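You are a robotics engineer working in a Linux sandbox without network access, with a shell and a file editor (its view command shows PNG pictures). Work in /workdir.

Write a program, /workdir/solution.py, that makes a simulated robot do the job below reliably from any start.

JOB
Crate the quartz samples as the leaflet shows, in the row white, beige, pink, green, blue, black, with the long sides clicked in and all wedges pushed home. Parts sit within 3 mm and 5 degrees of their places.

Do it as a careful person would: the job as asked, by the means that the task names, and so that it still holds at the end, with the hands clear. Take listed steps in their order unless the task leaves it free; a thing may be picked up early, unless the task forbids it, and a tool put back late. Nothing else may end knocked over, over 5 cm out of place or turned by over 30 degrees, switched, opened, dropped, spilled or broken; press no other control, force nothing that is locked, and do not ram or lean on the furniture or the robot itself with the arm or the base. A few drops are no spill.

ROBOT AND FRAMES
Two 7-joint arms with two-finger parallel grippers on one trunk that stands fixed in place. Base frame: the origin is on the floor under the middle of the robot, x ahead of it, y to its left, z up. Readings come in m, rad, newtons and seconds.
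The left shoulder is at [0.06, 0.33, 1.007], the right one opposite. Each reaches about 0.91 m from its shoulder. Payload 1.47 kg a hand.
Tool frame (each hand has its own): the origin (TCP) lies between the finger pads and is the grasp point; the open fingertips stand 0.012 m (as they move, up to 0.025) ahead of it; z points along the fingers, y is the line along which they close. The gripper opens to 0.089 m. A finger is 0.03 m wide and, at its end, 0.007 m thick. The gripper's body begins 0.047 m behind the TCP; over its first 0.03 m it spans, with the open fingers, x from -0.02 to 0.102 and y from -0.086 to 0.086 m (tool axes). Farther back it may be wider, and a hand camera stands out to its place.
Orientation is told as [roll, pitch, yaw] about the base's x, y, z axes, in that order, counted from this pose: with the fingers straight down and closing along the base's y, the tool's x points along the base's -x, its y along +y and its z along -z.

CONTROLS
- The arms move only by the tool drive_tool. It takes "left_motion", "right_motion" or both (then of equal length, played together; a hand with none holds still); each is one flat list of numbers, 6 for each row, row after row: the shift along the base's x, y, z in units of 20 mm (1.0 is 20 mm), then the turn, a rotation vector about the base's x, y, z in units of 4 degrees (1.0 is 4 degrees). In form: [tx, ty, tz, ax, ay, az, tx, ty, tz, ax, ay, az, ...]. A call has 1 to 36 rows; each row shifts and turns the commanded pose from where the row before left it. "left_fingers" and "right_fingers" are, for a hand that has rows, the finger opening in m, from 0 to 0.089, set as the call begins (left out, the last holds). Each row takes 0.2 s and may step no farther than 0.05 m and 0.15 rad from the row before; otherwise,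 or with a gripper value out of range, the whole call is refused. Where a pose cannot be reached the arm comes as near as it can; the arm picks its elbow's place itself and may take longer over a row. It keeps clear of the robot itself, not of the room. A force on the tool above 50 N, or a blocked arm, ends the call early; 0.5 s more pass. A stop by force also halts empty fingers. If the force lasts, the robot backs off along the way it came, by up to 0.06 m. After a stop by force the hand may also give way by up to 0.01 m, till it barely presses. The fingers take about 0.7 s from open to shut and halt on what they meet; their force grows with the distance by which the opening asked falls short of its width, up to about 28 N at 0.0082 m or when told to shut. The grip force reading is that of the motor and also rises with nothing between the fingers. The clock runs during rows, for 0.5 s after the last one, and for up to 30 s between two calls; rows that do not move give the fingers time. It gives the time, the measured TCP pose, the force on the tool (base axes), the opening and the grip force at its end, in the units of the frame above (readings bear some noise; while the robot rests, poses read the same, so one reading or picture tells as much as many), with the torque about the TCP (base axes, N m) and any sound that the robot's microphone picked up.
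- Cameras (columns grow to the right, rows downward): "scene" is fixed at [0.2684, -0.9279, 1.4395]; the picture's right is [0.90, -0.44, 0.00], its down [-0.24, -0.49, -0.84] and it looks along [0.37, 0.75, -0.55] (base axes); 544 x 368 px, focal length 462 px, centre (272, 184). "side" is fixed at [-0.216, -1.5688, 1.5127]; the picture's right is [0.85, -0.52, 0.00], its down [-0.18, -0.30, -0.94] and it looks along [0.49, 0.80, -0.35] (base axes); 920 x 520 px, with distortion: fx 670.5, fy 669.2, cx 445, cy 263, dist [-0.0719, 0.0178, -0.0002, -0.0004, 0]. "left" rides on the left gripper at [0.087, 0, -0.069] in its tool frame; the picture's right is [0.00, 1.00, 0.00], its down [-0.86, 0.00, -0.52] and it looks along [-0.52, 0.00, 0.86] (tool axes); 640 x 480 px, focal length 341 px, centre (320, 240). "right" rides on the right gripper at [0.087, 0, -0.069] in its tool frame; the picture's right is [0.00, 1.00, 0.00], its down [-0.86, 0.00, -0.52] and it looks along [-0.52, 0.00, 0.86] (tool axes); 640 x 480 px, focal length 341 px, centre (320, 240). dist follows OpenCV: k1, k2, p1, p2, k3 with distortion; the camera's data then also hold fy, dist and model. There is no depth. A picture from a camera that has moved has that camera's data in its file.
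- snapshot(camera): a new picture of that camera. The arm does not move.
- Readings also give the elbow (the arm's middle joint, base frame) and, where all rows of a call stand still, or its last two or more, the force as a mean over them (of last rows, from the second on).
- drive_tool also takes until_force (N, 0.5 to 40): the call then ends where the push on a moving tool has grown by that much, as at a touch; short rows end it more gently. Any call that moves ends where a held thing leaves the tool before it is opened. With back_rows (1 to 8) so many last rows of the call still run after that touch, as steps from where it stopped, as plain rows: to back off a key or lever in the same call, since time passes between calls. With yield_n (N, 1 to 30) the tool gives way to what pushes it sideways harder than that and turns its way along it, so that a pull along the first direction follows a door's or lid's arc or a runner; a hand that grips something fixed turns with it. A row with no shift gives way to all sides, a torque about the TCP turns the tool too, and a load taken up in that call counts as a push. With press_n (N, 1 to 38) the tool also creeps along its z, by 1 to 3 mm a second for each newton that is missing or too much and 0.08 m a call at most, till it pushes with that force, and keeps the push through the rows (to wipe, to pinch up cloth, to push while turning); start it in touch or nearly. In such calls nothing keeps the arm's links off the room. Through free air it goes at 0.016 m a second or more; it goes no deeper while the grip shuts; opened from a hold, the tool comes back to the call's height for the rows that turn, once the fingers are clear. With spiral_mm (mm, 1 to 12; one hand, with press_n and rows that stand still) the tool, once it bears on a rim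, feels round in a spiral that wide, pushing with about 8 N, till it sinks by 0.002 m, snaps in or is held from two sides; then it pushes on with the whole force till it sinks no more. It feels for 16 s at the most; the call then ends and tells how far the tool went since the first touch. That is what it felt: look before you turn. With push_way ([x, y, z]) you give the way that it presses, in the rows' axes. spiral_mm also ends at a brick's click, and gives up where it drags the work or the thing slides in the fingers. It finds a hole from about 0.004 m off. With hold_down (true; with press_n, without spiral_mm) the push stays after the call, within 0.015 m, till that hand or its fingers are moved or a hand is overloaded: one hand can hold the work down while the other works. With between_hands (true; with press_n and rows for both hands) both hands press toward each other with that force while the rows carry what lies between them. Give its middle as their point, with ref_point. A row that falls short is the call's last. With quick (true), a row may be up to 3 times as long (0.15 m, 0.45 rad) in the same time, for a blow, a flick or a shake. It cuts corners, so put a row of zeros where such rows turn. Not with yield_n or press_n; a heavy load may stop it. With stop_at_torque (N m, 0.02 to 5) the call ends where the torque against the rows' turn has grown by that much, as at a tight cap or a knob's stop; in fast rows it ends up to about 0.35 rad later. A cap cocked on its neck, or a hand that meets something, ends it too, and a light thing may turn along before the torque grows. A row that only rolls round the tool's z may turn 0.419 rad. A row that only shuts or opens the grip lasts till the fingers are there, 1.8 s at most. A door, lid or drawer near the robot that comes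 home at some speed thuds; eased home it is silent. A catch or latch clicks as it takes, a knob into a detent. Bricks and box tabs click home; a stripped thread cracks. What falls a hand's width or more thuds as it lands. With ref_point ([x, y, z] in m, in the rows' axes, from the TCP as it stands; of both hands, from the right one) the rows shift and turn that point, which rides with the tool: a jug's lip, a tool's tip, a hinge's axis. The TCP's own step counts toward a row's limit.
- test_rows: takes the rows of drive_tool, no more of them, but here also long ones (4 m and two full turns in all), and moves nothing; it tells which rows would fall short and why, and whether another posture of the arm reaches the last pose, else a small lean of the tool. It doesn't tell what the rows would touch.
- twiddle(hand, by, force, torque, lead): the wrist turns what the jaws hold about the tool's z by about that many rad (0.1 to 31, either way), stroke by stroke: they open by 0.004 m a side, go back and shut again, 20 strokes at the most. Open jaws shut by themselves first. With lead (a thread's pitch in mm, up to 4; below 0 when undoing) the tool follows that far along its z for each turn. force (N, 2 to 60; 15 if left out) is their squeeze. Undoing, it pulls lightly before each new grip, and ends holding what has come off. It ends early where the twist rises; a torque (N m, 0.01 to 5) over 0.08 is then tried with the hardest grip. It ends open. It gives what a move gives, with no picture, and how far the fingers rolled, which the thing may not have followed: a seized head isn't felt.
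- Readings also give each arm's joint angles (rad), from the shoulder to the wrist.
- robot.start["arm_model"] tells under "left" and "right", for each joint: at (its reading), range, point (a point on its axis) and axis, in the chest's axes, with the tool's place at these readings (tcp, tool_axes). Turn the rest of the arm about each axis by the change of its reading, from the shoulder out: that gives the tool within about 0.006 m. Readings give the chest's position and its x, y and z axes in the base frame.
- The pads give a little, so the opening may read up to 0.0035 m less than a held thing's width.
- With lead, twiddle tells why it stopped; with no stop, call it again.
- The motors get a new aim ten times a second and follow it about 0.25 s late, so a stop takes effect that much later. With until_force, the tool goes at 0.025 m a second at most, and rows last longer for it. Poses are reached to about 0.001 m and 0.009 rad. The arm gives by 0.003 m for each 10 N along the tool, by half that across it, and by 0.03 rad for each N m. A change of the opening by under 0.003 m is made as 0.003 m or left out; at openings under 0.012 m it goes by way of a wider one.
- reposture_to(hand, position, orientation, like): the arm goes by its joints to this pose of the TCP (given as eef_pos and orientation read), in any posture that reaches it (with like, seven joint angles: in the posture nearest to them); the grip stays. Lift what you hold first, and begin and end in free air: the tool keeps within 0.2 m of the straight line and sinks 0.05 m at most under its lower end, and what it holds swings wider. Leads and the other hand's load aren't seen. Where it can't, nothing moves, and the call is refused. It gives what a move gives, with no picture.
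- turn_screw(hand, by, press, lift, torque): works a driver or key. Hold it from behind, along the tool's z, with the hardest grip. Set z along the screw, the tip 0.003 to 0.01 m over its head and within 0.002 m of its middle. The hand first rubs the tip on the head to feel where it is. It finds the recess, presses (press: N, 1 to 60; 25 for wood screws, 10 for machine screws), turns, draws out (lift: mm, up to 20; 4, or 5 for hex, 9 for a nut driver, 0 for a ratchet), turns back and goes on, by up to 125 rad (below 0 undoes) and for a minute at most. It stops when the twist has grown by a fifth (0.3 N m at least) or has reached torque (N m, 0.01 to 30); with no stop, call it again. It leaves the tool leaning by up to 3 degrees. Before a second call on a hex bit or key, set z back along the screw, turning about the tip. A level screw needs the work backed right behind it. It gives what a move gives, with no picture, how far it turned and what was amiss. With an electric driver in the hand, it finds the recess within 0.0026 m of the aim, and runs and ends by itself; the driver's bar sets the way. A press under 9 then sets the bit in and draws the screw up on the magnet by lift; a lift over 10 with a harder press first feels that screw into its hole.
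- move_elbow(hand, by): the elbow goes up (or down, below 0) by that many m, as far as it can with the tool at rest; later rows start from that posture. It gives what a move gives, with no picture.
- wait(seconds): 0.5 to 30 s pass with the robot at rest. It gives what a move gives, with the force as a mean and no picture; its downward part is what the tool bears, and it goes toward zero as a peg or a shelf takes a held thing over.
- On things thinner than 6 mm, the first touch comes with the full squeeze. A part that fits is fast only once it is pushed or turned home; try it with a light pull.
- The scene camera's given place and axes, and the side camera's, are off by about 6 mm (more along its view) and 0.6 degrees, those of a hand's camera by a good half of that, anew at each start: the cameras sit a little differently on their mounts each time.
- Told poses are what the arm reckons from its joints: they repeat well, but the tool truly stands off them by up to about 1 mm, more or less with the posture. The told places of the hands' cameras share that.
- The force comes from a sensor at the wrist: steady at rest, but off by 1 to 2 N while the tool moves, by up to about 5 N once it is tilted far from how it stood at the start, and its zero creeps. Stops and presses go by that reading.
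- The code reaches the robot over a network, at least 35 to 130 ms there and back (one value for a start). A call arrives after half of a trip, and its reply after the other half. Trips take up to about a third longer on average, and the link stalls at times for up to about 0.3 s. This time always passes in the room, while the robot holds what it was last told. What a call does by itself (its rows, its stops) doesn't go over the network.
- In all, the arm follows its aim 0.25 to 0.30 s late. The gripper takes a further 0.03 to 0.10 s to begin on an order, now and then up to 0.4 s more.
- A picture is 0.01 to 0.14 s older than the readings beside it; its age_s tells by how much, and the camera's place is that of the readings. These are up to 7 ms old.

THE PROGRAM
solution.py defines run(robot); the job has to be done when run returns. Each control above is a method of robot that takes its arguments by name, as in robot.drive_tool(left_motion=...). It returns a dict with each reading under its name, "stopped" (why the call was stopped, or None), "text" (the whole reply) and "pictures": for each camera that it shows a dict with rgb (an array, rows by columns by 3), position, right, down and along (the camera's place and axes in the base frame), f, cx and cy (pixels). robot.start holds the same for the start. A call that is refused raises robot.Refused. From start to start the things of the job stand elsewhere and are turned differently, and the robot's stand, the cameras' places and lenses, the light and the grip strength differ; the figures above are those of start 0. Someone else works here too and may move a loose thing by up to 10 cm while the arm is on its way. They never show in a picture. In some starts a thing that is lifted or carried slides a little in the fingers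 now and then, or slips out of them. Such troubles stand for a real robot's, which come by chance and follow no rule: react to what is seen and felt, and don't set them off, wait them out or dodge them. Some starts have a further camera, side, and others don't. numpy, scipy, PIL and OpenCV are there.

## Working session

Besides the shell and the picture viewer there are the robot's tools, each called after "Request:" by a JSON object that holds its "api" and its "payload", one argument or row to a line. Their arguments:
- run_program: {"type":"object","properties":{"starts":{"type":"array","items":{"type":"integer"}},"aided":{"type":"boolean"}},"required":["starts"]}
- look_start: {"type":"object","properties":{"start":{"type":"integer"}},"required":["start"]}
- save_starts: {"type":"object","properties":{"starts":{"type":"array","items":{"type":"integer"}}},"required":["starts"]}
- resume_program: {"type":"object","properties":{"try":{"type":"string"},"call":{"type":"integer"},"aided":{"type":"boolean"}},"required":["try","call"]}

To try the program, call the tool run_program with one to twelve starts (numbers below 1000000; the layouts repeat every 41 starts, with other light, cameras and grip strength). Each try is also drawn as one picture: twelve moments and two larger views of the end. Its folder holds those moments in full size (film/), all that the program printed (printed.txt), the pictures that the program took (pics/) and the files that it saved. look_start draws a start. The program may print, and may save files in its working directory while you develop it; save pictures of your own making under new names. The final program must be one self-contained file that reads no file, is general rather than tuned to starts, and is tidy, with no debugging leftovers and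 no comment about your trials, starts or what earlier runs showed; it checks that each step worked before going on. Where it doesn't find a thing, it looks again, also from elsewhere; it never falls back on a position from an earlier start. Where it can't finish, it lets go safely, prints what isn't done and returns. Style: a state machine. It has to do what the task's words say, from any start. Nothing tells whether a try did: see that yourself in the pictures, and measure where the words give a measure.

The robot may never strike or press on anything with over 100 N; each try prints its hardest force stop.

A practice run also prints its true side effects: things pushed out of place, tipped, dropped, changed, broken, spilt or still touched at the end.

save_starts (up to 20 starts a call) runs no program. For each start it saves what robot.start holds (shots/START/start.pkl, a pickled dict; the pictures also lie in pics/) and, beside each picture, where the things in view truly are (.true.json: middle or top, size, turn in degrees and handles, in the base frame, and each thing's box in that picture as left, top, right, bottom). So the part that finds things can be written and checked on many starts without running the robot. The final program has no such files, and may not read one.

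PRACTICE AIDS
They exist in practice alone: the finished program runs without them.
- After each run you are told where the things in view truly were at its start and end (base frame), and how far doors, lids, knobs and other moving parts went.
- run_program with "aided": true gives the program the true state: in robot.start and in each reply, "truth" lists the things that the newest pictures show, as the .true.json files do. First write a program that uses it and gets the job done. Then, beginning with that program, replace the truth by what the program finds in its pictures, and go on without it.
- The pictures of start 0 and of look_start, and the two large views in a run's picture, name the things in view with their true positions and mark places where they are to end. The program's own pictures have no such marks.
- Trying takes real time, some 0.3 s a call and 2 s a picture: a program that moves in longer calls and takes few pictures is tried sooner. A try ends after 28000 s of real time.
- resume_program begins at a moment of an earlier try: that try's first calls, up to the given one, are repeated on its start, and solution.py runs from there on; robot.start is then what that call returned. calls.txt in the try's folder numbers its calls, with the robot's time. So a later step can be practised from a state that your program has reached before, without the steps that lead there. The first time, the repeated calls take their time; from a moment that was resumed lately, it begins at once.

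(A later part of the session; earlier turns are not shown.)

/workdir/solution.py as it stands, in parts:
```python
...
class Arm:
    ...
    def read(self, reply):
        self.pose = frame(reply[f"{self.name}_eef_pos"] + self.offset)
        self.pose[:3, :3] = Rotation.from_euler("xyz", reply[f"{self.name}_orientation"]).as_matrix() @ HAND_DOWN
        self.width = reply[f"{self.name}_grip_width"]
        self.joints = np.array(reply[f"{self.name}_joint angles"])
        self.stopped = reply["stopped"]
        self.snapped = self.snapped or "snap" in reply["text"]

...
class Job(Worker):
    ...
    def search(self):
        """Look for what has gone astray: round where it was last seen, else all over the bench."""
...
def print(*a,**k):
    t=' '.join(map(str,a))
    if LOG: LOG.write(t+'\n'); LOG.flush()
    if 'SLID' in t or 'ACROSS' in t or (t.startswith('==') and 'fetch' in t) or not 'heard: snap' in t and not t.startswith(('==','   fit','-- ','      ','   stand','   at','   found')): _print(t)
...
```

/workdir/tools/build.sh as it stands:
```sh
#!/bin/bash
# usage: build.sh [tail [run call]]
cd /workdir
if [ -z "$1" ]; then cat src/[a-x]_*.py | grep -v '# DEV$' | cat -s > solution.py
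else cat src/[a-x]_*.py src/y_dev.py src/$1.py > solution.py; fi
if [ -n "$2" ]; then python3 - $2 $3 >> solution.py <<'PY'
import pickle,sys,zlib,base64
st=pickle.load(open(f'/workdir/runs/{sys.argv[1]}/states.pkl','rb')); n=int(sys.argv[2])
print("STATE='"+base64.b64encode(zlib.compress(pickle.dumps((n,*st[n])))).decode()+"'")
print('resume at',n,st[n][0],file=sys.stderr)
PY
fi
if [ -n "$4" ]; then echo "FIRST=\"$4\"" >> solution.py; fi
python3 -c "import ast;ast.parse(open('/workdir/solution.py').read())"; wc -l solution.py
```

```bash
cd /workdir; cat src/c_vision.py
```

```text
# --------------------------------------------------------------------------
# Vision
# --------------------------------------------------------------------------

class Picture:
    """One picture, with the camera's told pose and its arm's correction to it."""

    def __init__(self, data, arm, blinds):
        self.rgb = np.asarray(data["rgb"])
        self.height, self.width = self.rgb.shape[:2]
        self.told = np.eye(4)
        self.told[:3, :3] = Rotation.from_matrix(np.c_[data["right"], data["down"], data["along"]]).as_matrix()
        self.told[:3, 3] = data["position"]
        self.focal = data["f"]
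        self.centre = np.array([data["cx"], data["cy"]]) - 0.5
        self.arm, self.blinds = arm, blinds
        self.smooth = cv2.GaussianBlur(self.rgb.astype(np.float32), (0, 0), 0.8)
        self.smooth /= np.percentile(self.smooth[::4, ::4].mean(2), 85)

    def red(self):
        red, green, blue = self.smooth.transpose(2, 0, 1)
        return red - green - np.maximum(green - blue, 0) > 0.26 * red + 0.02

    def blue(self):
        return self.smooth[..., 2] > 1.1 * self.smooth[..., 0] + 0.02

    def paper(self):
        return (self.smooth[..., 2] > 0.78 * self.smooth[..., 0]) & (self.smooth[..., 2] > 0.5)

    def lines(self):
        """End points of the straight edges in brightness and in hue."""
        red, green, blue = np.log(self.smooth + 0.08).transpose(2, 0, 1)
        layers = [np.clip(layer, 0, 255).astype(np.uint8) for layer in (110 * green + 205, 200 * (red - blue) + 80)]
        found = [cv2.createLineSegmentDetector().detect(layer)[0] for layer in layers]
        lines = np.concatenate([np.zeros((0, 1, 4))] + [some for some in found if some is not None]).reshape(-1, 2, 2)
        return lines[np.linalg.norm(lines[:, 1] - lines[:, 0], axis=1) > 14]

    def line_map(self):
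        """For each pixel the direction of the straight edge through it; zero where there is none."""
        directions = np.zeros((self.height, self.width, 2), np.float32)
        for start, end in sorted(self.lines, key=lambda line: np.linalg.norm(line[1] - line[0])):
            cv2.line(directions, *np.round([16 * start, 16 * end]).astype(int).tolist(), unit(end - start).tolist(), 2, shift=4)
        return directions

    @property
    def pose(self):
        return shifted(self.told @ self.arm.mount, self.arm.bias)

    @property
    def eye(self):
        return self.pose[:3, 3]

    def project(self, points, pose=None):
        """Pixels and depths of points in the base frame."""
        local = apply(inverse(self.pose if pose is None else pose), points)
        return local[..., :2] / np.maximum(local[..., 2:], 1e-3) * self.focal + self.centre, local[..., 2]

    def contains(self, points, border=3):
        pixels, depth = self.project(points)
        return (depth > 0.02) & np.all((pixels >= border) & (pixels <= np.array([self.width, self.height]) - 1 - border), -1)

    def shows(self, points, obstacles):
        """Which points are in the frame and hidden neither by the obstacles nor by the robot."""
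        seen = self.contains(points)
        seen[seen] = ~Boxes.joined([obstacles, self.blinds]).hide(self.eye, points[seen])
        return seen

    def rays(self, pixels):
        return np.concatenate([(pixels - self.centre) / self.focal, np.ones_like(pixels[..., :1])], -1) @ self.pose[:3, :3].T

    def on_level(self, pixels, height):
        """Where the rays through pixels meet a level plane."""
        rays = self.rays(np.atleast_2d(pixels))
        return self.eye + rays * (height - self.eye[2]) / np.minimum(rays[:, 2:], -1e-3)

    def sample(self, pixels):
        """Colours at a two-dimensional array of pixels."""
        return cv2.remap(self.smooth, pixels.astype(np.float32), None, cv2.INTER_LINEAR, borderMode=cv2.BORDER_REPLICATE)

    def values(self, layer, points, obstacles):
        """What one of the picture's layers holds at those of the points that it shows."""
        columns, rows = np.round(self.project(points[self.shows(points, obstacles)])[0]).astype(int).T
        return getattr(self, layer)[rows, columns]


def visible_edges(picture, shape, pose, obstacles):
    """Indices of the shape's edge points that a picture should show."""
    points = apply(pose, shape.points)
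    to_eye = unit(apply(inverse(pose), picture.eye) - shape.points)
    facing = np.einsum("nkj,nj->nk", shape.normals, to_eye).max(1) > 0.02
    across = np.abs((to_eye * shape.tangents).sum(1)) < 0.97
    index = np.nonzero(facing & across)[0]
    solid = Boxes.joined([obstacles, shape.boxes.grown(-0.25 * MM).at(pose)])
    return index[picture.shows(points[index], solid)]


def edge_lines(picture, shape, pose, index):
    """Pixels of edge points, and unit normals of their edges in the picture."""
    pixels = picture.project(apply(pose, shape.points[index]))[0]
    along = unit(picture.project(apply(pose, shape.points[index] + MM * shape.tangents[index]))[0] - pixels)
    return pixels, np.c_[-along[:, 1], along[:, 0]]


def edge_strengths(picture, pixels, normals, span):
    """Strength of the edges that run the right way, every half pixel across each line."""
    offsets = np.arange(-span - 1.5, span + 1.51, 0.5)
    grid = pixels[:, None] + offsets[:, None] * normals[:, None]
    along = np.c_[normals[:, 1], -normals[:, 0]][:, None]
    before, middle, after = (picture.sample(grid + k * along) for k in (-1.0, 0.0, 1.0))
    profile = (before + middle + after) / 3
    across = np.linalg.norm(profile[:, 4:] - profile[:, :-4], axis=2)
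    slant = np.linalg.norm(after - before, axis=2)[:, 2:-2]
    return offsets[2:-2], np.maximum(across - slant, 0)


def nearest_edges(picture, pixels, normals, span, faint=0.035):
    """For each line the offset of the likeliest edge across it, and its strength (0: none)."""
    offsets, strength = edge_strengths(picture, pixels, normals, span)
    left, middle, right = strength[:, :-2], strength[:, 1:-1], strength[:, 2:]
    peaks = (middle >= left) & (middle > right) & (middle > faint)
    appeal = peaks * np.sqrt(np.minimum(middle, 0.4)) * np.exp(-(offsets[1:-1] / span) ** 2)
    rows, best = np.arange(len(pixels)), appeal.argmax(1)
    left, middle, right = left[rows, best], middle[rows, best], right[rows, best]
    finer = 0.25 * (left - right) / np.minimum(left - 2 * middle + right, -1e-6)
    return offsets[1:-1][best] + finer, middle * peaks[rows, best]


@dataclass
class Fit:
    pose: np.ndarray
    share: float           # of the visible edge points, the share that lie on an edge
    count: int             # edge points that should be visible
    doubt: np.ndarray      # standard deviations of the six freedoms

    def is_sure(self, share=0.45):
        """Whether enough edges match, and some of them fix the shape along its length."""
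        return self.share > share and self.doubt[0] < 1.2 * MM


def fit_edges(shape, guess, pictures, obstacles, slack, spans=(6, 4, 2.5, 1.5, 1.5), pivot=None):
    """Move a shape till its edges lie on those of the pictures.

    slack gives how far (mm) and by how much (degrees) it may be off the guess, in the
    axes of a pivot (by default the shape's middle); a zero fixes that freedom.
    """
    pivot = frame(shape.middle) if pivot is None else pivot
    slack = np.maximum(np.array(slack, float) * np.repeat([MM, DEG], 3), 1e-7)
    pose, share, count, matrix = guess, 0.0, 0, np.diag(slack ** -2)
    for turn, span in enumerate(spans):
        if turn in (0, 2):
            indices = [visible_edges(picture, shape, pose, obstacles) for picture in pictures]
        rows, misses, strengths = [], [], []
        for picture, index in zip(pictures, indices):
            if not len(index):
                continue
            pixels, normals = edge_lines(picture, shape, pose, index)
            miss, strength = nearest_edges(picture, pixels, normals, span)
            to_camera = inverse(picture.pose) @ pose
            local = apply(to_camera, shape.points[index])
            pull = np.c_[normals, -(normals * local[:, :2]).sum(1) / local[:, 2]] * picture.focal / local[:, 2:]
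            pull = pull @ to_camera[:3, :3]
            rows.append(np.c_[pull @ pivot[:3, :3], np.cross(shape.points[index] - pivot[:3, 3], pull) @ pivot[:3, :3]])
            misses.append(miss)
            strengths.append(strength)
        if not rows:
            return Fit(guess, 0.0, 0, slack)
        rows, misses, strengths = np.concatenate(rows), np.concatenate(misses), np.concatenate(strengths)
        drift, step = offset_from(guess @ pivot, pose @ pivot), np.zeros(6)
        for _ in range(5):
            weights = np.minimum(strengths / 0.15, 1) / (1 + ((misses - rows @ step) / (0.35 * span)) ** 2) ** 2
            matrix = (rows.T * weights) @ rows + np.diag(slack ** -2)
            step = np.linalg.solve(matrix, (rows.T * weights) @ misses - drift / slack ** 2)
        pose = pose @ pivot @ frame(step[:3], step[3:]) @ inverse(pivot)
        share = np.mean(np.minimum(strengths / 0.08, 1) * np.exp(-((misses - rows @ step) / 1.0) ** 2))
        count = len(misses)
    return Fit(pose, float(share), count, np.sqrt(np.diag(np.linalg.inv(matrix))))


def fit_along(shape, guess, pictures, obstacles, slack):
    """Fit a standing shape that may have slid some way along its length, or may lean in its slot."""
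    guesses = [guess @ spot(along, 0, 0) @ turned_about(10 * MM * UP, (lean * DEG, 0, 0))
               for along, lean in itertools.product(range(-48, 49, 4), (0, -4, 4))]
    return max((fit_edges(shape, guess, pictures, obstacles, slack) for guess in guesses), key=lambda fit: fit.share)


def fit_in_hand(kind, pose, grasp, pictures, obstacles):
    """Two fits of a held part: as it was gripped, and as it may have slid down or turned between the fingers."""
    kept = fit_edges(kind.shape, pose, pictures, obstacles, (0.4, 0.3, 0.3, 0.1, 0.1, 0.2), (3, 2, 1.5, 1.5), grasp)
    closing = (pose @ grasp)[:3, 1]
    down = closing * closing[2] - UP

    def worth(fit):
        return fit.share * min(fit.count / (0.8 * kept.count + 1), 1)

    def best(rolls, slack):
        guesses = [shifted(pose @ grasp @ frame(rotvec=(roll * DEG, turn * DEG, 0)) @ inverse(grasp), drop * MM * down)
                   for drop, turn, roll in itertools.product(np.arange(0, kind.hover, 3.5), (0, -3, 3, -7, 7, -12, 12), rolls)]
        return max((fit_edges(kind.shape, guess, pictures, obstacles, slack, (8, 5, 3, 2, 1.5, 1.5), grasp)
                    for guess in guesses), key=worth)

    slid = best((0,), (2.5, 0.4, 2.5, 0.1, 3, 0.2))
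    if len(pictures) > 1 and slid.share < 0.42:
        slid = max(slid, best((0, -5, 5, -11, 11), (2.5, 2, 2.5, 3, 3, 3)), key=lambda fit: worth(fit) + 0.05 * (fit is slid))
    print("   fit hand", len(pictures), round(kept.share, 2), kept.count, "slid", round(slid.share, 2), slid.count, np.round(offset_from(pose @ grasp, slid.pose @ grasp) / np.repeat([MM, DEG], 3), 1), "ACROSS" * (len(pictures) > 1))  # DEV
    return kept, slid


def calibrate(arm, pictures, station, obstacles):
    """Find how an arm's camera sits on its mount, and the base, from pictures of the base."""
    prior = np.repeat([4 * MM, 0.4 * DEG], 3)
    mount = offset_from(np.eye(4), arm.mount)
    for _ in range(2):
        seen = []
        for picture in pictures:
            fit = max((fit_edges(BASE, station @ spot(x, y, 0), [picture], obstacles, (10, 10, 5, 1, 1, 2), (14, 9, 5, 3, 2, 1.5))
                       for x, y in itertools.product((0, -6, 6, -12, 12), (0, -9, 9))), key=lambda fit: fit.share)
            if fit.share < 0.55:
                continue
            index = visible_edges(picture, BASE, fit.pose, obstacles)
            pixels, normals = edge_lines(picture, BASE, fit.pose, index)
            miss, strength = nearest_edges(picture, pixels, normals, 1.5)
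            good = strength > 0.06
            seen.append((picture, BASE.points[index][good], (pixels + miss[:, None] * normals)[good], normals[good]))
        if len(seen) < 3:
            return None

        def misses(values, start=station, seen=seen):
            base, camera = start @ frame(values[:3], (0, 0, values[3])), frame(values[4:7], values[7:])
            errors = [((picture.project(apply(base, points), picture.told @ camera)[0] - found) * normals).sum(1)
                      for picture, points, found, normals in seen]
            return np.concatenate(errors + [values[4:] / prior])

        values = least_squares(misses, np.r_[np.zeros(4), mount], loss="soft_l1", f_scale=0.5, x_scale=MM).x
        station, mount = station @ frame(values[:3], (0, 0, values[3])), values[4:]
        arm.mount = frame(mount[:3], mount[3:])
    return station


def skin_values(pictures, layer, shape, pose, obstacles, boxes=slice(None)):
    """A layer's values on the visible faces of some of a shape's boxes."""
    solid = Boxes.joined([obstacles.grown(MM), shape.boxes.at(pose)])
    points = apply(pose, shape.skin[boxes].reshape(-1, 3))
    return np.concatenate([picture.values(layer, points, solid) for picture in pictures])


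def edge_map(pictures, plane, obstacles):
    """Strength and doubled direction of the edges that the pictures agree on in a level plane."""
    total, views = np.zeros((3,) + plane.shape[:2], np.float32), np.zeros(plane.shape[:2], np.float32)
    coarse = plane[::3, ::3]
    for picture in pictures:
        seen = picture.shows(coarse.reshape(-1, 3), obstacles).reshape(coarse.shape[:2]).astype(np.uint8)
        if not seen.any():
            continue
        seen = cv2.resize(cv2.erode(seen, np.ones((2, 2))), views.shape[::-1], interpolation=cv2.INTER_NEAREST)
        view = cv2.GaussianBlur(picture.sample(picture.project(plane)[0]), (0, 0), 0.8)
        dx, dy = cv2.Sobel(view, -1, 1, 0) / 8, cv2.Sobel(view, -1, 0, 1) / 8
        tensor = np.array([dx * dx + dy * dy, dx * dx - dy * dy, 2 * dx * dy]).sum(3)
        total += tensor / (tensor[0] + 0.0006) * seen
        views += seen
    return total[1:] / np.maximum(views, 1)


def top_face(shape, rest):
    """Points and directions along the outline of a resting shape's main top face, and its height."""
    points, normals = apply(rest, shape.points), shape.normals @ rest[:3, :3].T
    upward = normals[..., 2].max(1) > 0.99
    levels, counts = np.unique(points[upward, 2].round(4), return_counts=True)
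    level = levels[counts >= 0.8 * counts.max()].max()
    on_top = upward & (np.abs(points[:, 2] - level) < 1e-4)
    return points[on_top, :2], shape.tangents[on_top] @ rest[:3, :3].T, level


def outline_matches(shape, rest, pictures, region, obstacles, yaws, count, plane=None, cell=0.002):
    """Poses at which the outline of a shape's top face best matches the pictures.

    rest is the shape's pose on a level floor; region is x0, x1, y0, y1 and that floor's height.
    With a plane, the region is in its frame, and the top face lies in it.
    """
    points, tangents, level = top_face(shape, rest)
    x0, x1, y0, y1, floor = region
    plane = frame((floor + level) * UP) if plane is None else plane
    xs, ys = np.meshgrid(np.arange(x0, x1, cell), np.arange(y0, y1, cell))
    pad = int(np.linalg.norm(points, axis=1).max() / cell) + 2
    edges = edge_map(pictures, apply(plane, np.dstack([xs, ys, np.zeros(xs.shape)])), obstacles)
    edges = np.pad(edges, ((0, 0), (pad, pad), (pad, pad)))
    best, best_yaw = np.zeros(xs.shape, np.float32), np.zeros(xs.shape)
    for yaw in yaws:
        score = np.zeros(xs.shape, np.float32)
        cells = np.round(points @ frame(rotvec=(0, 0, yaw))[:2, :2].T / cell).astype(int) + pad
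        for (i, j), angle in zip(cells, 2 * (np.arctan2(tangents[:, 1], tangents[:, 0]) + yaw)):
            window = edges[:, j:j + xs.shape[0], i:i + xs.shape[1]]
            score -= math.cos(angle) * window[0] + math.sin(angle) * window[1]
        best_yaw[score > best] = yaw
        best = np.maximum(best, score)
    found = []
    for _ in range(count):
        j, i = np.unravel_index(best.argmax(), best.shape)
        found.append(plane @ frame((xs[j, i], ys[j, i], -level), (0, 0, best_yaw[j, i])) @ rest)
        best[np.hypot(xs - xs[j, i], ys - ys[j, i]) < 0.02] = 0
    return found


def lines_in_space(pictures, room, known):
    """End points and weights of the straight edges in a room that several pictures show and no known thing has."""
    found = [np.zeros((0, 2, 3))]
    for first, second in itertools.combinations(pictures, 2):
        rays, across = first.rays(first.lines), second.rays(second.lines)
        normals = unit(np.cross(across[:, 0], across[:, 1]))
        i, j = np.nonzero(np.abs(unit(np.cross(rays[:, 0], rays[:, 1])) @ normals.T) < 0.98)
        depths = (normals[j] @ (second.eye - first.eye))[:, None] / ((rays[i] * normals[j, None]).sum(2) + 1e-12)
        ends = first.eye + depths[..., None] * rays[i]
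        inside = (depths > 0.05).all(1) & room.contain(ends.mean(1))
        ends, lines = ends[inside], second.lines[j[inside]]
        start, stop = second.project(ends)[0].transpose(1, 0, 2)
        shares = ((lines - start[:, None]) * (stop - start)[:, None]).sum(2) / (((stop - start) ** 2).sum(1)[:, None] + 1e-9)
        shares = np.clip(shares, 0, 1)
        ends = ends[:, :1] + shares[..., None] * (ends[:, 1:] - ends[:, :1])
        found.append(ends[np.linalg.norm(ends[:, 1] - ends[:, 0], axis=1) > 14 * MM])
    ends = np.concatenate(found)
    points = ends[:, :1] + np.linspace(0.05, 0.95, 7)[:, None] * (ends[:, 1:] - ends[:, :1])
    witnesses = np.zeros(len(ends))
    for picture in pictures:
        pixels = picture.project(points)[0]
        columns, rows = np.moveaxis(np.round(np.where(picture.contains(points)[..., None], pixels, 0)).astype(int), 2, 0)
        along = np.abs((picture.line_map[rows, columns] * unit(pixels[:, -1:] - pixels[:, :1])).sum(2))
        witnesses += (along > 0.995).mean(1) > 0.7
    weights = np.linalg.norm(ends[:, 1] - ends[:, 0], axis=1) * (witnesses - 1.8) ** 2 * (witnesses > 1)
    lines = []
    for index in np.argsort(-weights)[:3000]:
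        if len(lines) < 80 and weights[index] and known.contain(points[index]).mean() < 0.6 and not any(
                np.linalg.norm(np.cross(ends[index] - start, unit(end - start)), axis=1).max() < 3 * MM
                for (start, end), _ in lines):
            lines.append((ends[index], weights[index]))
    return lines


def planes_through(lines, size):
    """Frames of the planes through the strongest lines in which other lines nearby run along the x or the y axis."""
    ends, weights = np.array([ends for ends, _ in lines]), np.array([weight for _, weight in lines])
    ways, middles, chosen = unit(ends[:, 1] - ends[:, 0]), ends.mean(1), []
    for middle, way in list(zip(middles, ways))[:20]:
        sideways, rated = np.where(np.abs(ways @ way)[:, None] > 0.7, middles - middle, ways), []
        for normal in filter(np.any, unit(np.cross(way, np.vstack([np.cross(UP, way), sideways])))):
            plane = frame(middle)
            plane[:3, :3] = np.c_[way, np.cross(normal, way), normal]
            local, along = apply(inverse(plane), ends), np.abs(ways @ plane[:3, :2]) > 0.995
            members = (np.abs(local[..., 2]).max(1) < 3 * MM) & along.any(1) & (np.linalg.norm(local, axis=2).max(1) < 1.1 * size)
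            rated.append((np.sqrt((weights * members) ** 2 @ along).sum(), members, plane))
        fresh = 0
        for _, members, plane in sorted(rated, key=lambda entry: -entry[0]):
            if fresh < 2 and all((members & ~others).any() for others, _ in chosen):
                chosen.append((members, plane))
                fresh += 1
    return [plane for _, plane in chosen]


def askew_matches(kind, pictures, room, known):
    """Poses in a room, however tilted, at which a flat face of a kind of part may be."""
    size, guesses = np.linalg.norm(kind.shape.high - kind.shape.low), []
    lines = [line for line in lines_in_space(pictures, room, known.grown(3 * MM)) if np.linalg.norm(np.diff(line[0], axis=0)) < 1.1 * size]
    for plane in planes_through(lines, size) if lines else ():
        for side in (plane, plane @ frame(rotvec=(np.pi, 0, 0))):
            facing = [picture for picture in pictures if unit(picture.eye - side[:3, 3]) @ side[:3, 2] > 0.15]
            for rest in kind.resting_poses() if facing else ():
                guesses += outline_matches(kind.shape, rest, facing, (-size, size, -size, size, 0), known.grown(-MM),
                                           np.arange(4) * np.pi / 2, 2, side)
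    return guesses


def slack_on_floor(pose, shift, turn):
    """Slack for a fit in which a part slides and turns on a level floor."""
    upright = np.abs(pose[2, :3]) > 0.7
    return np.r_[np.where(upright, 0.7, shift), np.where(upright, turn, 0.5)]


def red_patches(picture, floor, obstacles):
    """Where on a floor the wedge-sized red patches are that no known thing accounts for."""
    _, labels, stats, _ = cv2.connectedComponentsWithStats(picture.red.astype(np.uint8))
    patches = []
    for label in np.nonzero(stats[1:, 4] > 25)[0] + 1:
        pixels = np.argwhere(labels == label)[:, ::-1]
        sample = picture.on_level(pixels[::max(1, len(pixels) // 150)], floor + 9 * MM)
        free = sample[~obstacles.hide(picture.eye, sample)]
        if len(free) > 0.2 * len(sample):
            area = len(pixels) * len(free) / len(sample) * (picture.project(free.mean(0))[1] / picture.focal) ** 2
            if 120 < area / MM ** 2 < 2600 and np.linalg.norm(free - free.mean(0), axis=1).max() < 0.07:
                patches.append(free)
    return patches


def wedge_matches(patch, picture, rest, floor, obstacles):
    """The two poses, both resting as given, at which a wedge best covers a red patch and nothing else."""
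    beyond = picture.eye + 1.5 * (patch - picture.eye)
    scored = []
    for yaw in np.arange(0, 360, 15) * DEG:
        pose = frame((0, 0, floor), (0, 0, yaw)) @ rest
        centre = apply(pose, np.array([10, 0, 8.5]) * MM)
        pose = shifted(pose, picture.on_level(picture.project(patch)[0].mean(0), centre[2])[0] - centre)
        red = skin_values([picture], "red", WEDGE.shape, pose, obstacles)
        covered = WEDGE.shape.boxes.at(pose).hide(picture.eye, beyond).mean()
        scored.append((covered * red.sum() / max(len(red), 1), pose))
    scored.sort(key=lambda match: -match[0])
    best = scored[0][1]
    return [best, next(pose for _, pose in scored if np.linalg.norm(step_between(best, pose)[1]) > 1)]


def find_leaflet(pictures, station):
    """The leaflet's pose, by the lower edge of its white sheet; None if it doesn't show."""
    xs, ys = np.meshgrid(np.arange(0, 400, 4), np.arange(-700, 300, 4))
    points = apply(station, np.dstack([xs, ys, np.full(xs.shape, BENCH_Z + 13)]).reshape(-1, 3) * MM)
    white, views = np.zeros((2, len(points)), np.float32)
    for picture in pictures:
        seen = picture.contains(points)
        seen[seen] = ~picture.blinds.hide(picture.eye, points[seen])
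        columns, rows = np.round(picture.project(points[seen])[0]).astype(int).T
        white[seen] += 2.0 * picture.paper[rows, columns] - 1
        views[seen] += 1
    white = (white / np.maximum(views, 1)).reshape(xs.shape)
    best = (0.3, None)
    for yaw in range(-30, 31, 2):
        kernel = np.zeros((131, 81), np.float32)
        for across, reach, weight in ((5, 250, -1), (5, 210, 2), (-9, 250, -1)):
            for x, y, _ in apply(spot(0, 0, 0, yaw), [(across, along, 0) for along in range(-reach, reach + 1, 10)]):
                kernel[65 + round(y / 4), 40 + round(x / 4)] += weight / 100
        score = cv2.filter2D(white, -1, kernel, borderType=cv2.BORDER_CONSTANT)
        score[:, :25] = 0
        if score.max() > best[0]:
            best = (score.max(), spot(xs.flat[score.argmax()], ys.flat[score.argmax()], BENCH_Z, yaw))
    return None if best[1] is None else station @ best[1] @ LEAFLET_LEAN
```

```bash
cd /workdir; (timeout 560 python3 tools/t19.py 5 end,sam 9 > /tmp/o1.txt 2>&1 &) ; timeout 560 python3 tools/t19.py 6 com,lon 8 > /tmp/o2.txt 2>&1; sleep 5; grep -v STOCK /tmp/o1.txt /tmp/o2.txt -h
```

```text
sample 1780 0s
    -> 30 [ 98. 234. 173.] room 13 shove 70 l w0 lean40 c11.2 0s 20s
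    -> 25 [-118.  223.  182.] room 8 hand z0.84 r w80 lean40 c7.1 8s 8s
    -> 8 [-176. -290.   89.] room 3 hand z0.85 l w80 lean20 c7.2 10s 10s
    -> 30 [114. 234.  87.] room 11 shove 110 l w0 lean40 c2.8 0s 20s
/workdir/tools/t19.py:7: RuntimeWarning: invalid value encountered in arccos
  return f"{what} {pl.arm.name[0]} w{g.width*1000:.0f} lean{np.degrees(np.arccos(-z[2])):.0f} c{pl.cost:.1f}"
    -> 8 [-190. -293.  176.] room 12 hand z0.85 l w80 leannan c5.3 10s 10s
    -> 30 [-172. -128.  206.] room 12 hand z0.80 r w80 lean20 c5.8 11s 11s
    -> 0 [-170. -292.  270.] room 5 hand z0.79 r w80 lean20 c5.3 9s 9s
    -> 8 [-186. -109.  268.] room 4 hand z0.80 r w80 lean0 c5.0 11s 11s
    -> 8 [-166. -138.   14.] room 6 hand z0.85 l w80 leannan c6.0 14s 14s
end 3392 3s
    -> 30 [105. 235. 358.] room 2 hand z0.82 l w16 lean20 c11.1 4s 4s
    -> 8 [-165. -131.  189.] room 4 up l w39 lean40 c8.0 4s 4s
    -> 12 [-94. 193. 359.] room 5 up l w41 lean40 c9.1 3s 3s
    -> 0 [-187. -300.  161.] room 8 up l w41 lean40 c9.5 4s 4s
    -> 25 [-183.  133.    5.] room 6 up l w39 lean40 c8.6 5s 5s
    -> 25 [-138.  161.  256.] room 10 hand z0.87 r w16 lean20 c11.3 8s 8s
    -> 12 [-185. -299.  333.] room 5 hand z0.79 l w16 lean20 c10.6 6s 6s
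    -> 30 [ 113. -298.    3.] room 4 hand z0.83 r w16 lean20 c11.7 5s 5s
    -> 30 [104. 232. 179.] room 3 hand z0.82 l w16 lean20 c10.9 3s 3s
comb 2978 2s
    -> 12 [ 61. 223. 177.] room 10 hand z0.86 l w30 lean20 c8.7 8s 8s
/workdir/tools/t19.py:7: RuntimeWarning: invalid value encountered in arccos
  return f"{what} {pl.arm.name[0]} w{g.width*1000:.0f} lean{np.degrees(np.arccos(-z[2])):.0f} c{pl.cost:.1f}"
    -> 12 [-180.  259.  334.] room 5 hand z0.81 l w30 leannan c5.6 5s 5s
    -> 0 [-189.  -88.  176.] room 7 hand z0.81 l w30 lean0 c6.1 6s 6s
    -> 30 [-145. -290.  342.] room 5 hand z0.81 r w30 lean20 c6.5 4s 4s
    -> 12 [-126.  139.   26.] room 3 hand z0.81 l w41 leannan c6.7 7s 7s
    -> 8 [-186. -167.  246.] room 3 hand z0.86 r w30 lean0 c5.8 4s 4s
    -> 25 [ 70. 198.  21.] room 10 hand z0.86 l w30 leannan c5.8 6s 6s
    -> 0 [ 73. 217. 171.] room 7 hand z0.82 l w30 lean20 c8.1 5s 5s
long side 3346 2s
    -> 25 [103. 211. 180.] room 3 hand z0.82 l w36 lean20 c8.1 5s 5s
```

```bash
cd /workdir; tools/build.sh; python3 -m pyflakes solution.py 2>&1 | head; awk 'length>120{print FILENAME":"FNR": "length}' solution.py | wc -l; python3 - <<'E'
import ast,re,collections
src=open('/workdir/solution.py').read(); t=ast.parse(src)
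words=collections.Counter(re.findall(r'\w+',src))
for n in ast.walk(t):
    if isinstance(n,(ast.FunctionDef,ast.ClassDef)) and words[n.name]<2: print('unused',n.name)
    if isinstance(n,ast.FunctionDef):
        body=ast.unparse(ast.Module(n.body,[]))
        for a in n.args.args:
            if a.arg not in('self','cls') and not re.search(r'\b'+a.arg+r'\b',body): print('unused arg',n.name,a.arg)
        loads={x.id for x in ast.walk(n) if isinstance(x,ast.Name) and isinstance(x.ctx,ast.Load)}
        for x in ast.walk(n):
            if isinstance(x,ast.Name) and isinstance(x.ctx,ast.Store) and x.id not in loads and x.id!='_': print('unused var',n.name,x.id)
for n in t.body:
    if isinstance(n,ast.Assign):
        for x in ast.walk(n.targets[0]):
            if isinstance(x,ast.Name) and words[x.id]<2: print('unused const',x.id)
attrs=collections.Counter(x.attr for x in ast.walk(t) if isinstance(x,ast.Attribute) and isinstance(x.ctx,ast.Load))
for n in ast.walk(t):
    if isinstance(n,ast.ClassDef):
        for m in n.body:
            name=getattr(m,'name',None) or (m.target.id if isinstance(m,ast.AnnAssign) else None)
            if name and not name.startswith('__') and not attrs[name]: print('member never read',n.name,name)
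    if isinstance(n,ast.Attribute) and isinstance(n.ctx,ast.Store) and not attrs[n.attr]: print('attr never read',n.attr)
E
grep -n "skin_values(" solution.py; for f in src/[a-h]_*.py; do awk 'length>120 && !/# DEV$/{print FILENAME":"FNR": "$0}' $f; done | sed 's/^src\///' | cut -c1-175
```

```text
2367 solution.py
python3.13: No module named pyflakes
41
unused __str__
member never read Picture blue
629:def skin_values(pictures, layer, shape, pose, obstacles, boxes=slice(None)):
780:        red = skin_values([picture], "red", WEDGE.shape, pose, obstacles)
1208:            shares += list(skin_values([picture], "smooth", SAMPLE.shape, part.pose, scene.solids(part)) / np.median(wood, 0))
1268:            red = skin_values(pictures, "red", kind.shape, fit.pose, scene.solids())
b_model.py:175:         return shifted(pose, -(self.shape.boxes.at(pose).centres - self.shape.boxes.at(pose).extents())[:, 2].min() * UP)
b_model.py:187:               holds=holds(80, (46, 53, 60), (0, 10, 20)), pinches=[(-45, 45, -6, 6, 0, 80)], leans=(0, 2, -2, 3.5, -3.5))
b_model.py:193: BATTEN = Kind("batten", solid_shape((-113, 113, -6, 6, 5, 15), (-98, 98, -5, 5, 0, 5)), thickness=12, sunk_in=15, hover=18,
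b_model.py:199:              holds=[(x, 20, floor, cost + (floor > 2)) for x, cost in ((-7, 0), (-10, 0.5), (-13, 1.5)) for floor in (2, 8)],
b_model.py:207:     BATTEN: [(x, 0, 15, floor, 0, 12, (x / 70) ** 2 + (floor > 2)) for x in (0, -40, 40, -75, 75, -100, 100) for floor in (1.5, 7)],
b_model.py:208:     WEDGE: [(0, 0, 20, 1.5, 0, 18, 0), (-6, 0, 20, 1.5, 0, 18, 0.5), (-12, 0, 20, 1.5, 0, 18, 2), (0, 0, 20, 7.5, 0, 18, 0.5),
b_model.py:209:             (22, 0, 9.5, 1.5, 0, 13, 1), (32, 0, 9.5, 1.5, 0, 13, 2.5), (0, 0, 20, 11, 90, 22, 0.7), (15, 0, 6.5, 1.5, 90, 52, 1.5)]}
b_model.py:255: FOREARM_DIP = (0.3, 0.45, 0.6, 0.7), np.array([71, 61, 47, 28]) * DEG    # by distance, below the line from shoulder to wrist
c_vision.py:47:             cv2.line(directions, *np.round([16 * start, 16 * end]).astype(int).tolist(), unit(end - start).tolist(), 2, shift=4)
c_vision.py:65:         return (depth > 0.02) & np.all((pixels >= border) & (pixels <= np.array([self.width, self.height]) - 1 - border), -1)
c_vision.py:74:         return np.concatenate([(pixels - self.centre) / self.focal, np.ones_like(pixels[..., :1])], -1) @ self.pose[:3, :3].T
c_vision.py:83:         return cv2.remap(self.smooth, pixels.astype(np.float32), None, cv2.INTER_LINEAR, borderMode=cv2.BORDER_REPLICATE)
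c_vision.py:202:                    for drop, turn, roll in itertools.product(np.arange(0, kind.hover, 3.5), (0, -3, 3, -7, 7, -12, 12), rolls)]
c_vision.py:208:         slid = max(slid, best((0, -5, 5, -11, 11), (2.5, 2, 2.5, 3, 3, 3)), key=lambda fit: worth(fit) + 0.05 * (fit is slid))
c_vision.py:220:             fit = max((fit_edges(BASE, station @ spot(x, y, 0), [picture], obstacles, (10, 10, 5, 1, 1, 2), (14, 9, 5, 3, 2, 1.5))
c_vision.py:320:         shares = ((lines - start[:, None]) * (stop - start)[:, None]).sum(2) / (((stop - start) ** 2).sum(1)[:, None] + 1e-9)
c_vision.py:329:         columns, rows = np.moveaxis(np.round(np.where(picture.contains(points)[..., None], pixels, 0)).astype(int), 2, 0)
c_vision.py:352:             members = (np.abs(local[..., 2]).max(1) < 3 * MM) & along.any(1) & (np.linalg.norm(local, axis=2).max(1) < 1.1 * size)
c_vision.py:365:     lines = [line for line in lines_in_space(pictures, room, known.grown(3 * MM)) if np.linalg.norm(np.diff(line[0], axis=0)) < 1.1 * size]
d_arm.py:230:             index = next(k for k in range(len(way) - 1, index, -1) if k == index + 1 or self.is_free([way[index], way[k]]))
e_scene.py:145:         for guess in outline_matches(BASE, np.eye(4), [picture], BASE_REGION, Boxes.of([]), np.arange(-20, 21, 2) * DEG, 2):
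e_scene.py:158:             shares += list(skin_values([picture], "smooth", SAMPLE.shape, part.pose, scene.solids(part)) / np.median(wood, 0))
e_scene.py:189:     expected = [Part(kind, scene.station @ stand, sunk=STAND_DEPTH) for kind, stands in STANDS_OF.items() for stand in stands]
e_scene.py:216:     return [fit_edges(kind.shape, guess, [picture for picture in pictures if picture.contains(apply(guess, kind.shape.corners)).any()],
e_scene.py:225:         if scene.missing(kind) and fit.share > least and fit.count > 0.3 * len(kind.shape.points) and is_room_for(part, scene):
e_scene.py:277:     lifts = (lift for lift in range(0, 120, 2) if part.boxes.at(frame((lift + 4) * MM * way)).clearance(others) > 2.5 * MM)
e_scene.py:284:     """The way in which a part comes out of what it stands in: a wedge back out of its lug, a plate up along its faces."""
f_plan.py:24:     lowest = apply(pose, [(x, y, tip) for x in (-0.013, 0.013) for y in (-width / 2 - 0.007, width / 2 + 0.007)])[:, 2].min()
f_plan.py:32:     _, down, ahead = apply(inverse(pose @ CAMERA_IN_TOOL), [(x, 0, shape.high[2]) for x in (shape.low[0], shape.high[0])]).T
f_plan.py:41:         pose = grip_pose((along * MM, 0), top * MM, floor * MM, frame(rotvec=(0, tilt * DEG, 0)) @ spot(0, 0, 0, yaw), width)
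f_plan.py:55:         span = (width + 30 * abs(math.sin(twist * DEG))) / math.cos(twist * DEG) + (top - floor) * abs(math.sin(lean * DEG))
f_plan.py:79:                 grips.append(Grip(pose, width, (lever / 0.06) ** 2 + 8 / depth + (tilt / 45) ** 2 + (x in (x0, x1)), np.eye(4), width))
f_plan.py:171:                 least_gap(arm, width, pick, np.zeros(3), obstacles) > 0.4 * MM for width in (grip.span + 0.006, grip.width)):
f_plan.py:198:         costs = [strain(arm, place) + strain(arm, shifted(place, self.entry)) / 2 + rank / len(places) * (len(places) > 2)
g_rescue.py:61:         for x, y, height, yaw in itertools.product((0.4, 0.48), (0, -0.1, 0.1), (0.1, 0.15, 0.2, 0.26), (0, -30, 30, -60, 60)):
g_rescue.py:80:     lying = [aim_at_bench(scene, part, rest, 11 - 3 * rest[2, 2]) for rest in part.kind.resting_poses() if rest[2, 2] < 0.5]
g_rescue.py:100:     return replace(part, sunk=0, pose=shifted(part.kind.grounded(frame(rotvec=turn) @ part.pose), (*part.middle[:2], floor)))
h_job.py:103:         points, screens = apply(part.pose, part.kind.shape.points), Boxes.joined([self.scene.solids(part), holder.boxes()])
h_job.py:273:             plan_fetching(self.scene, self.scene, self.arms, part, seats[0]) for part in parts if part.kind in FETCHING_HOLDS)
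h_job.py:294:         if fit.is_sure(0.45 if part.sunk or part.kind is LID else 0.6) or (fit.share > 0.4 and (part.sought or part.astray)):
h_job.py:457:             for along, height, pace in ((-WEDGE.sunk_in - 3, 2.5, 0.004), (-18, 0.8, 0.003), (-4, 0.2, 0.003), (3.5, 0, 0.001)):
```

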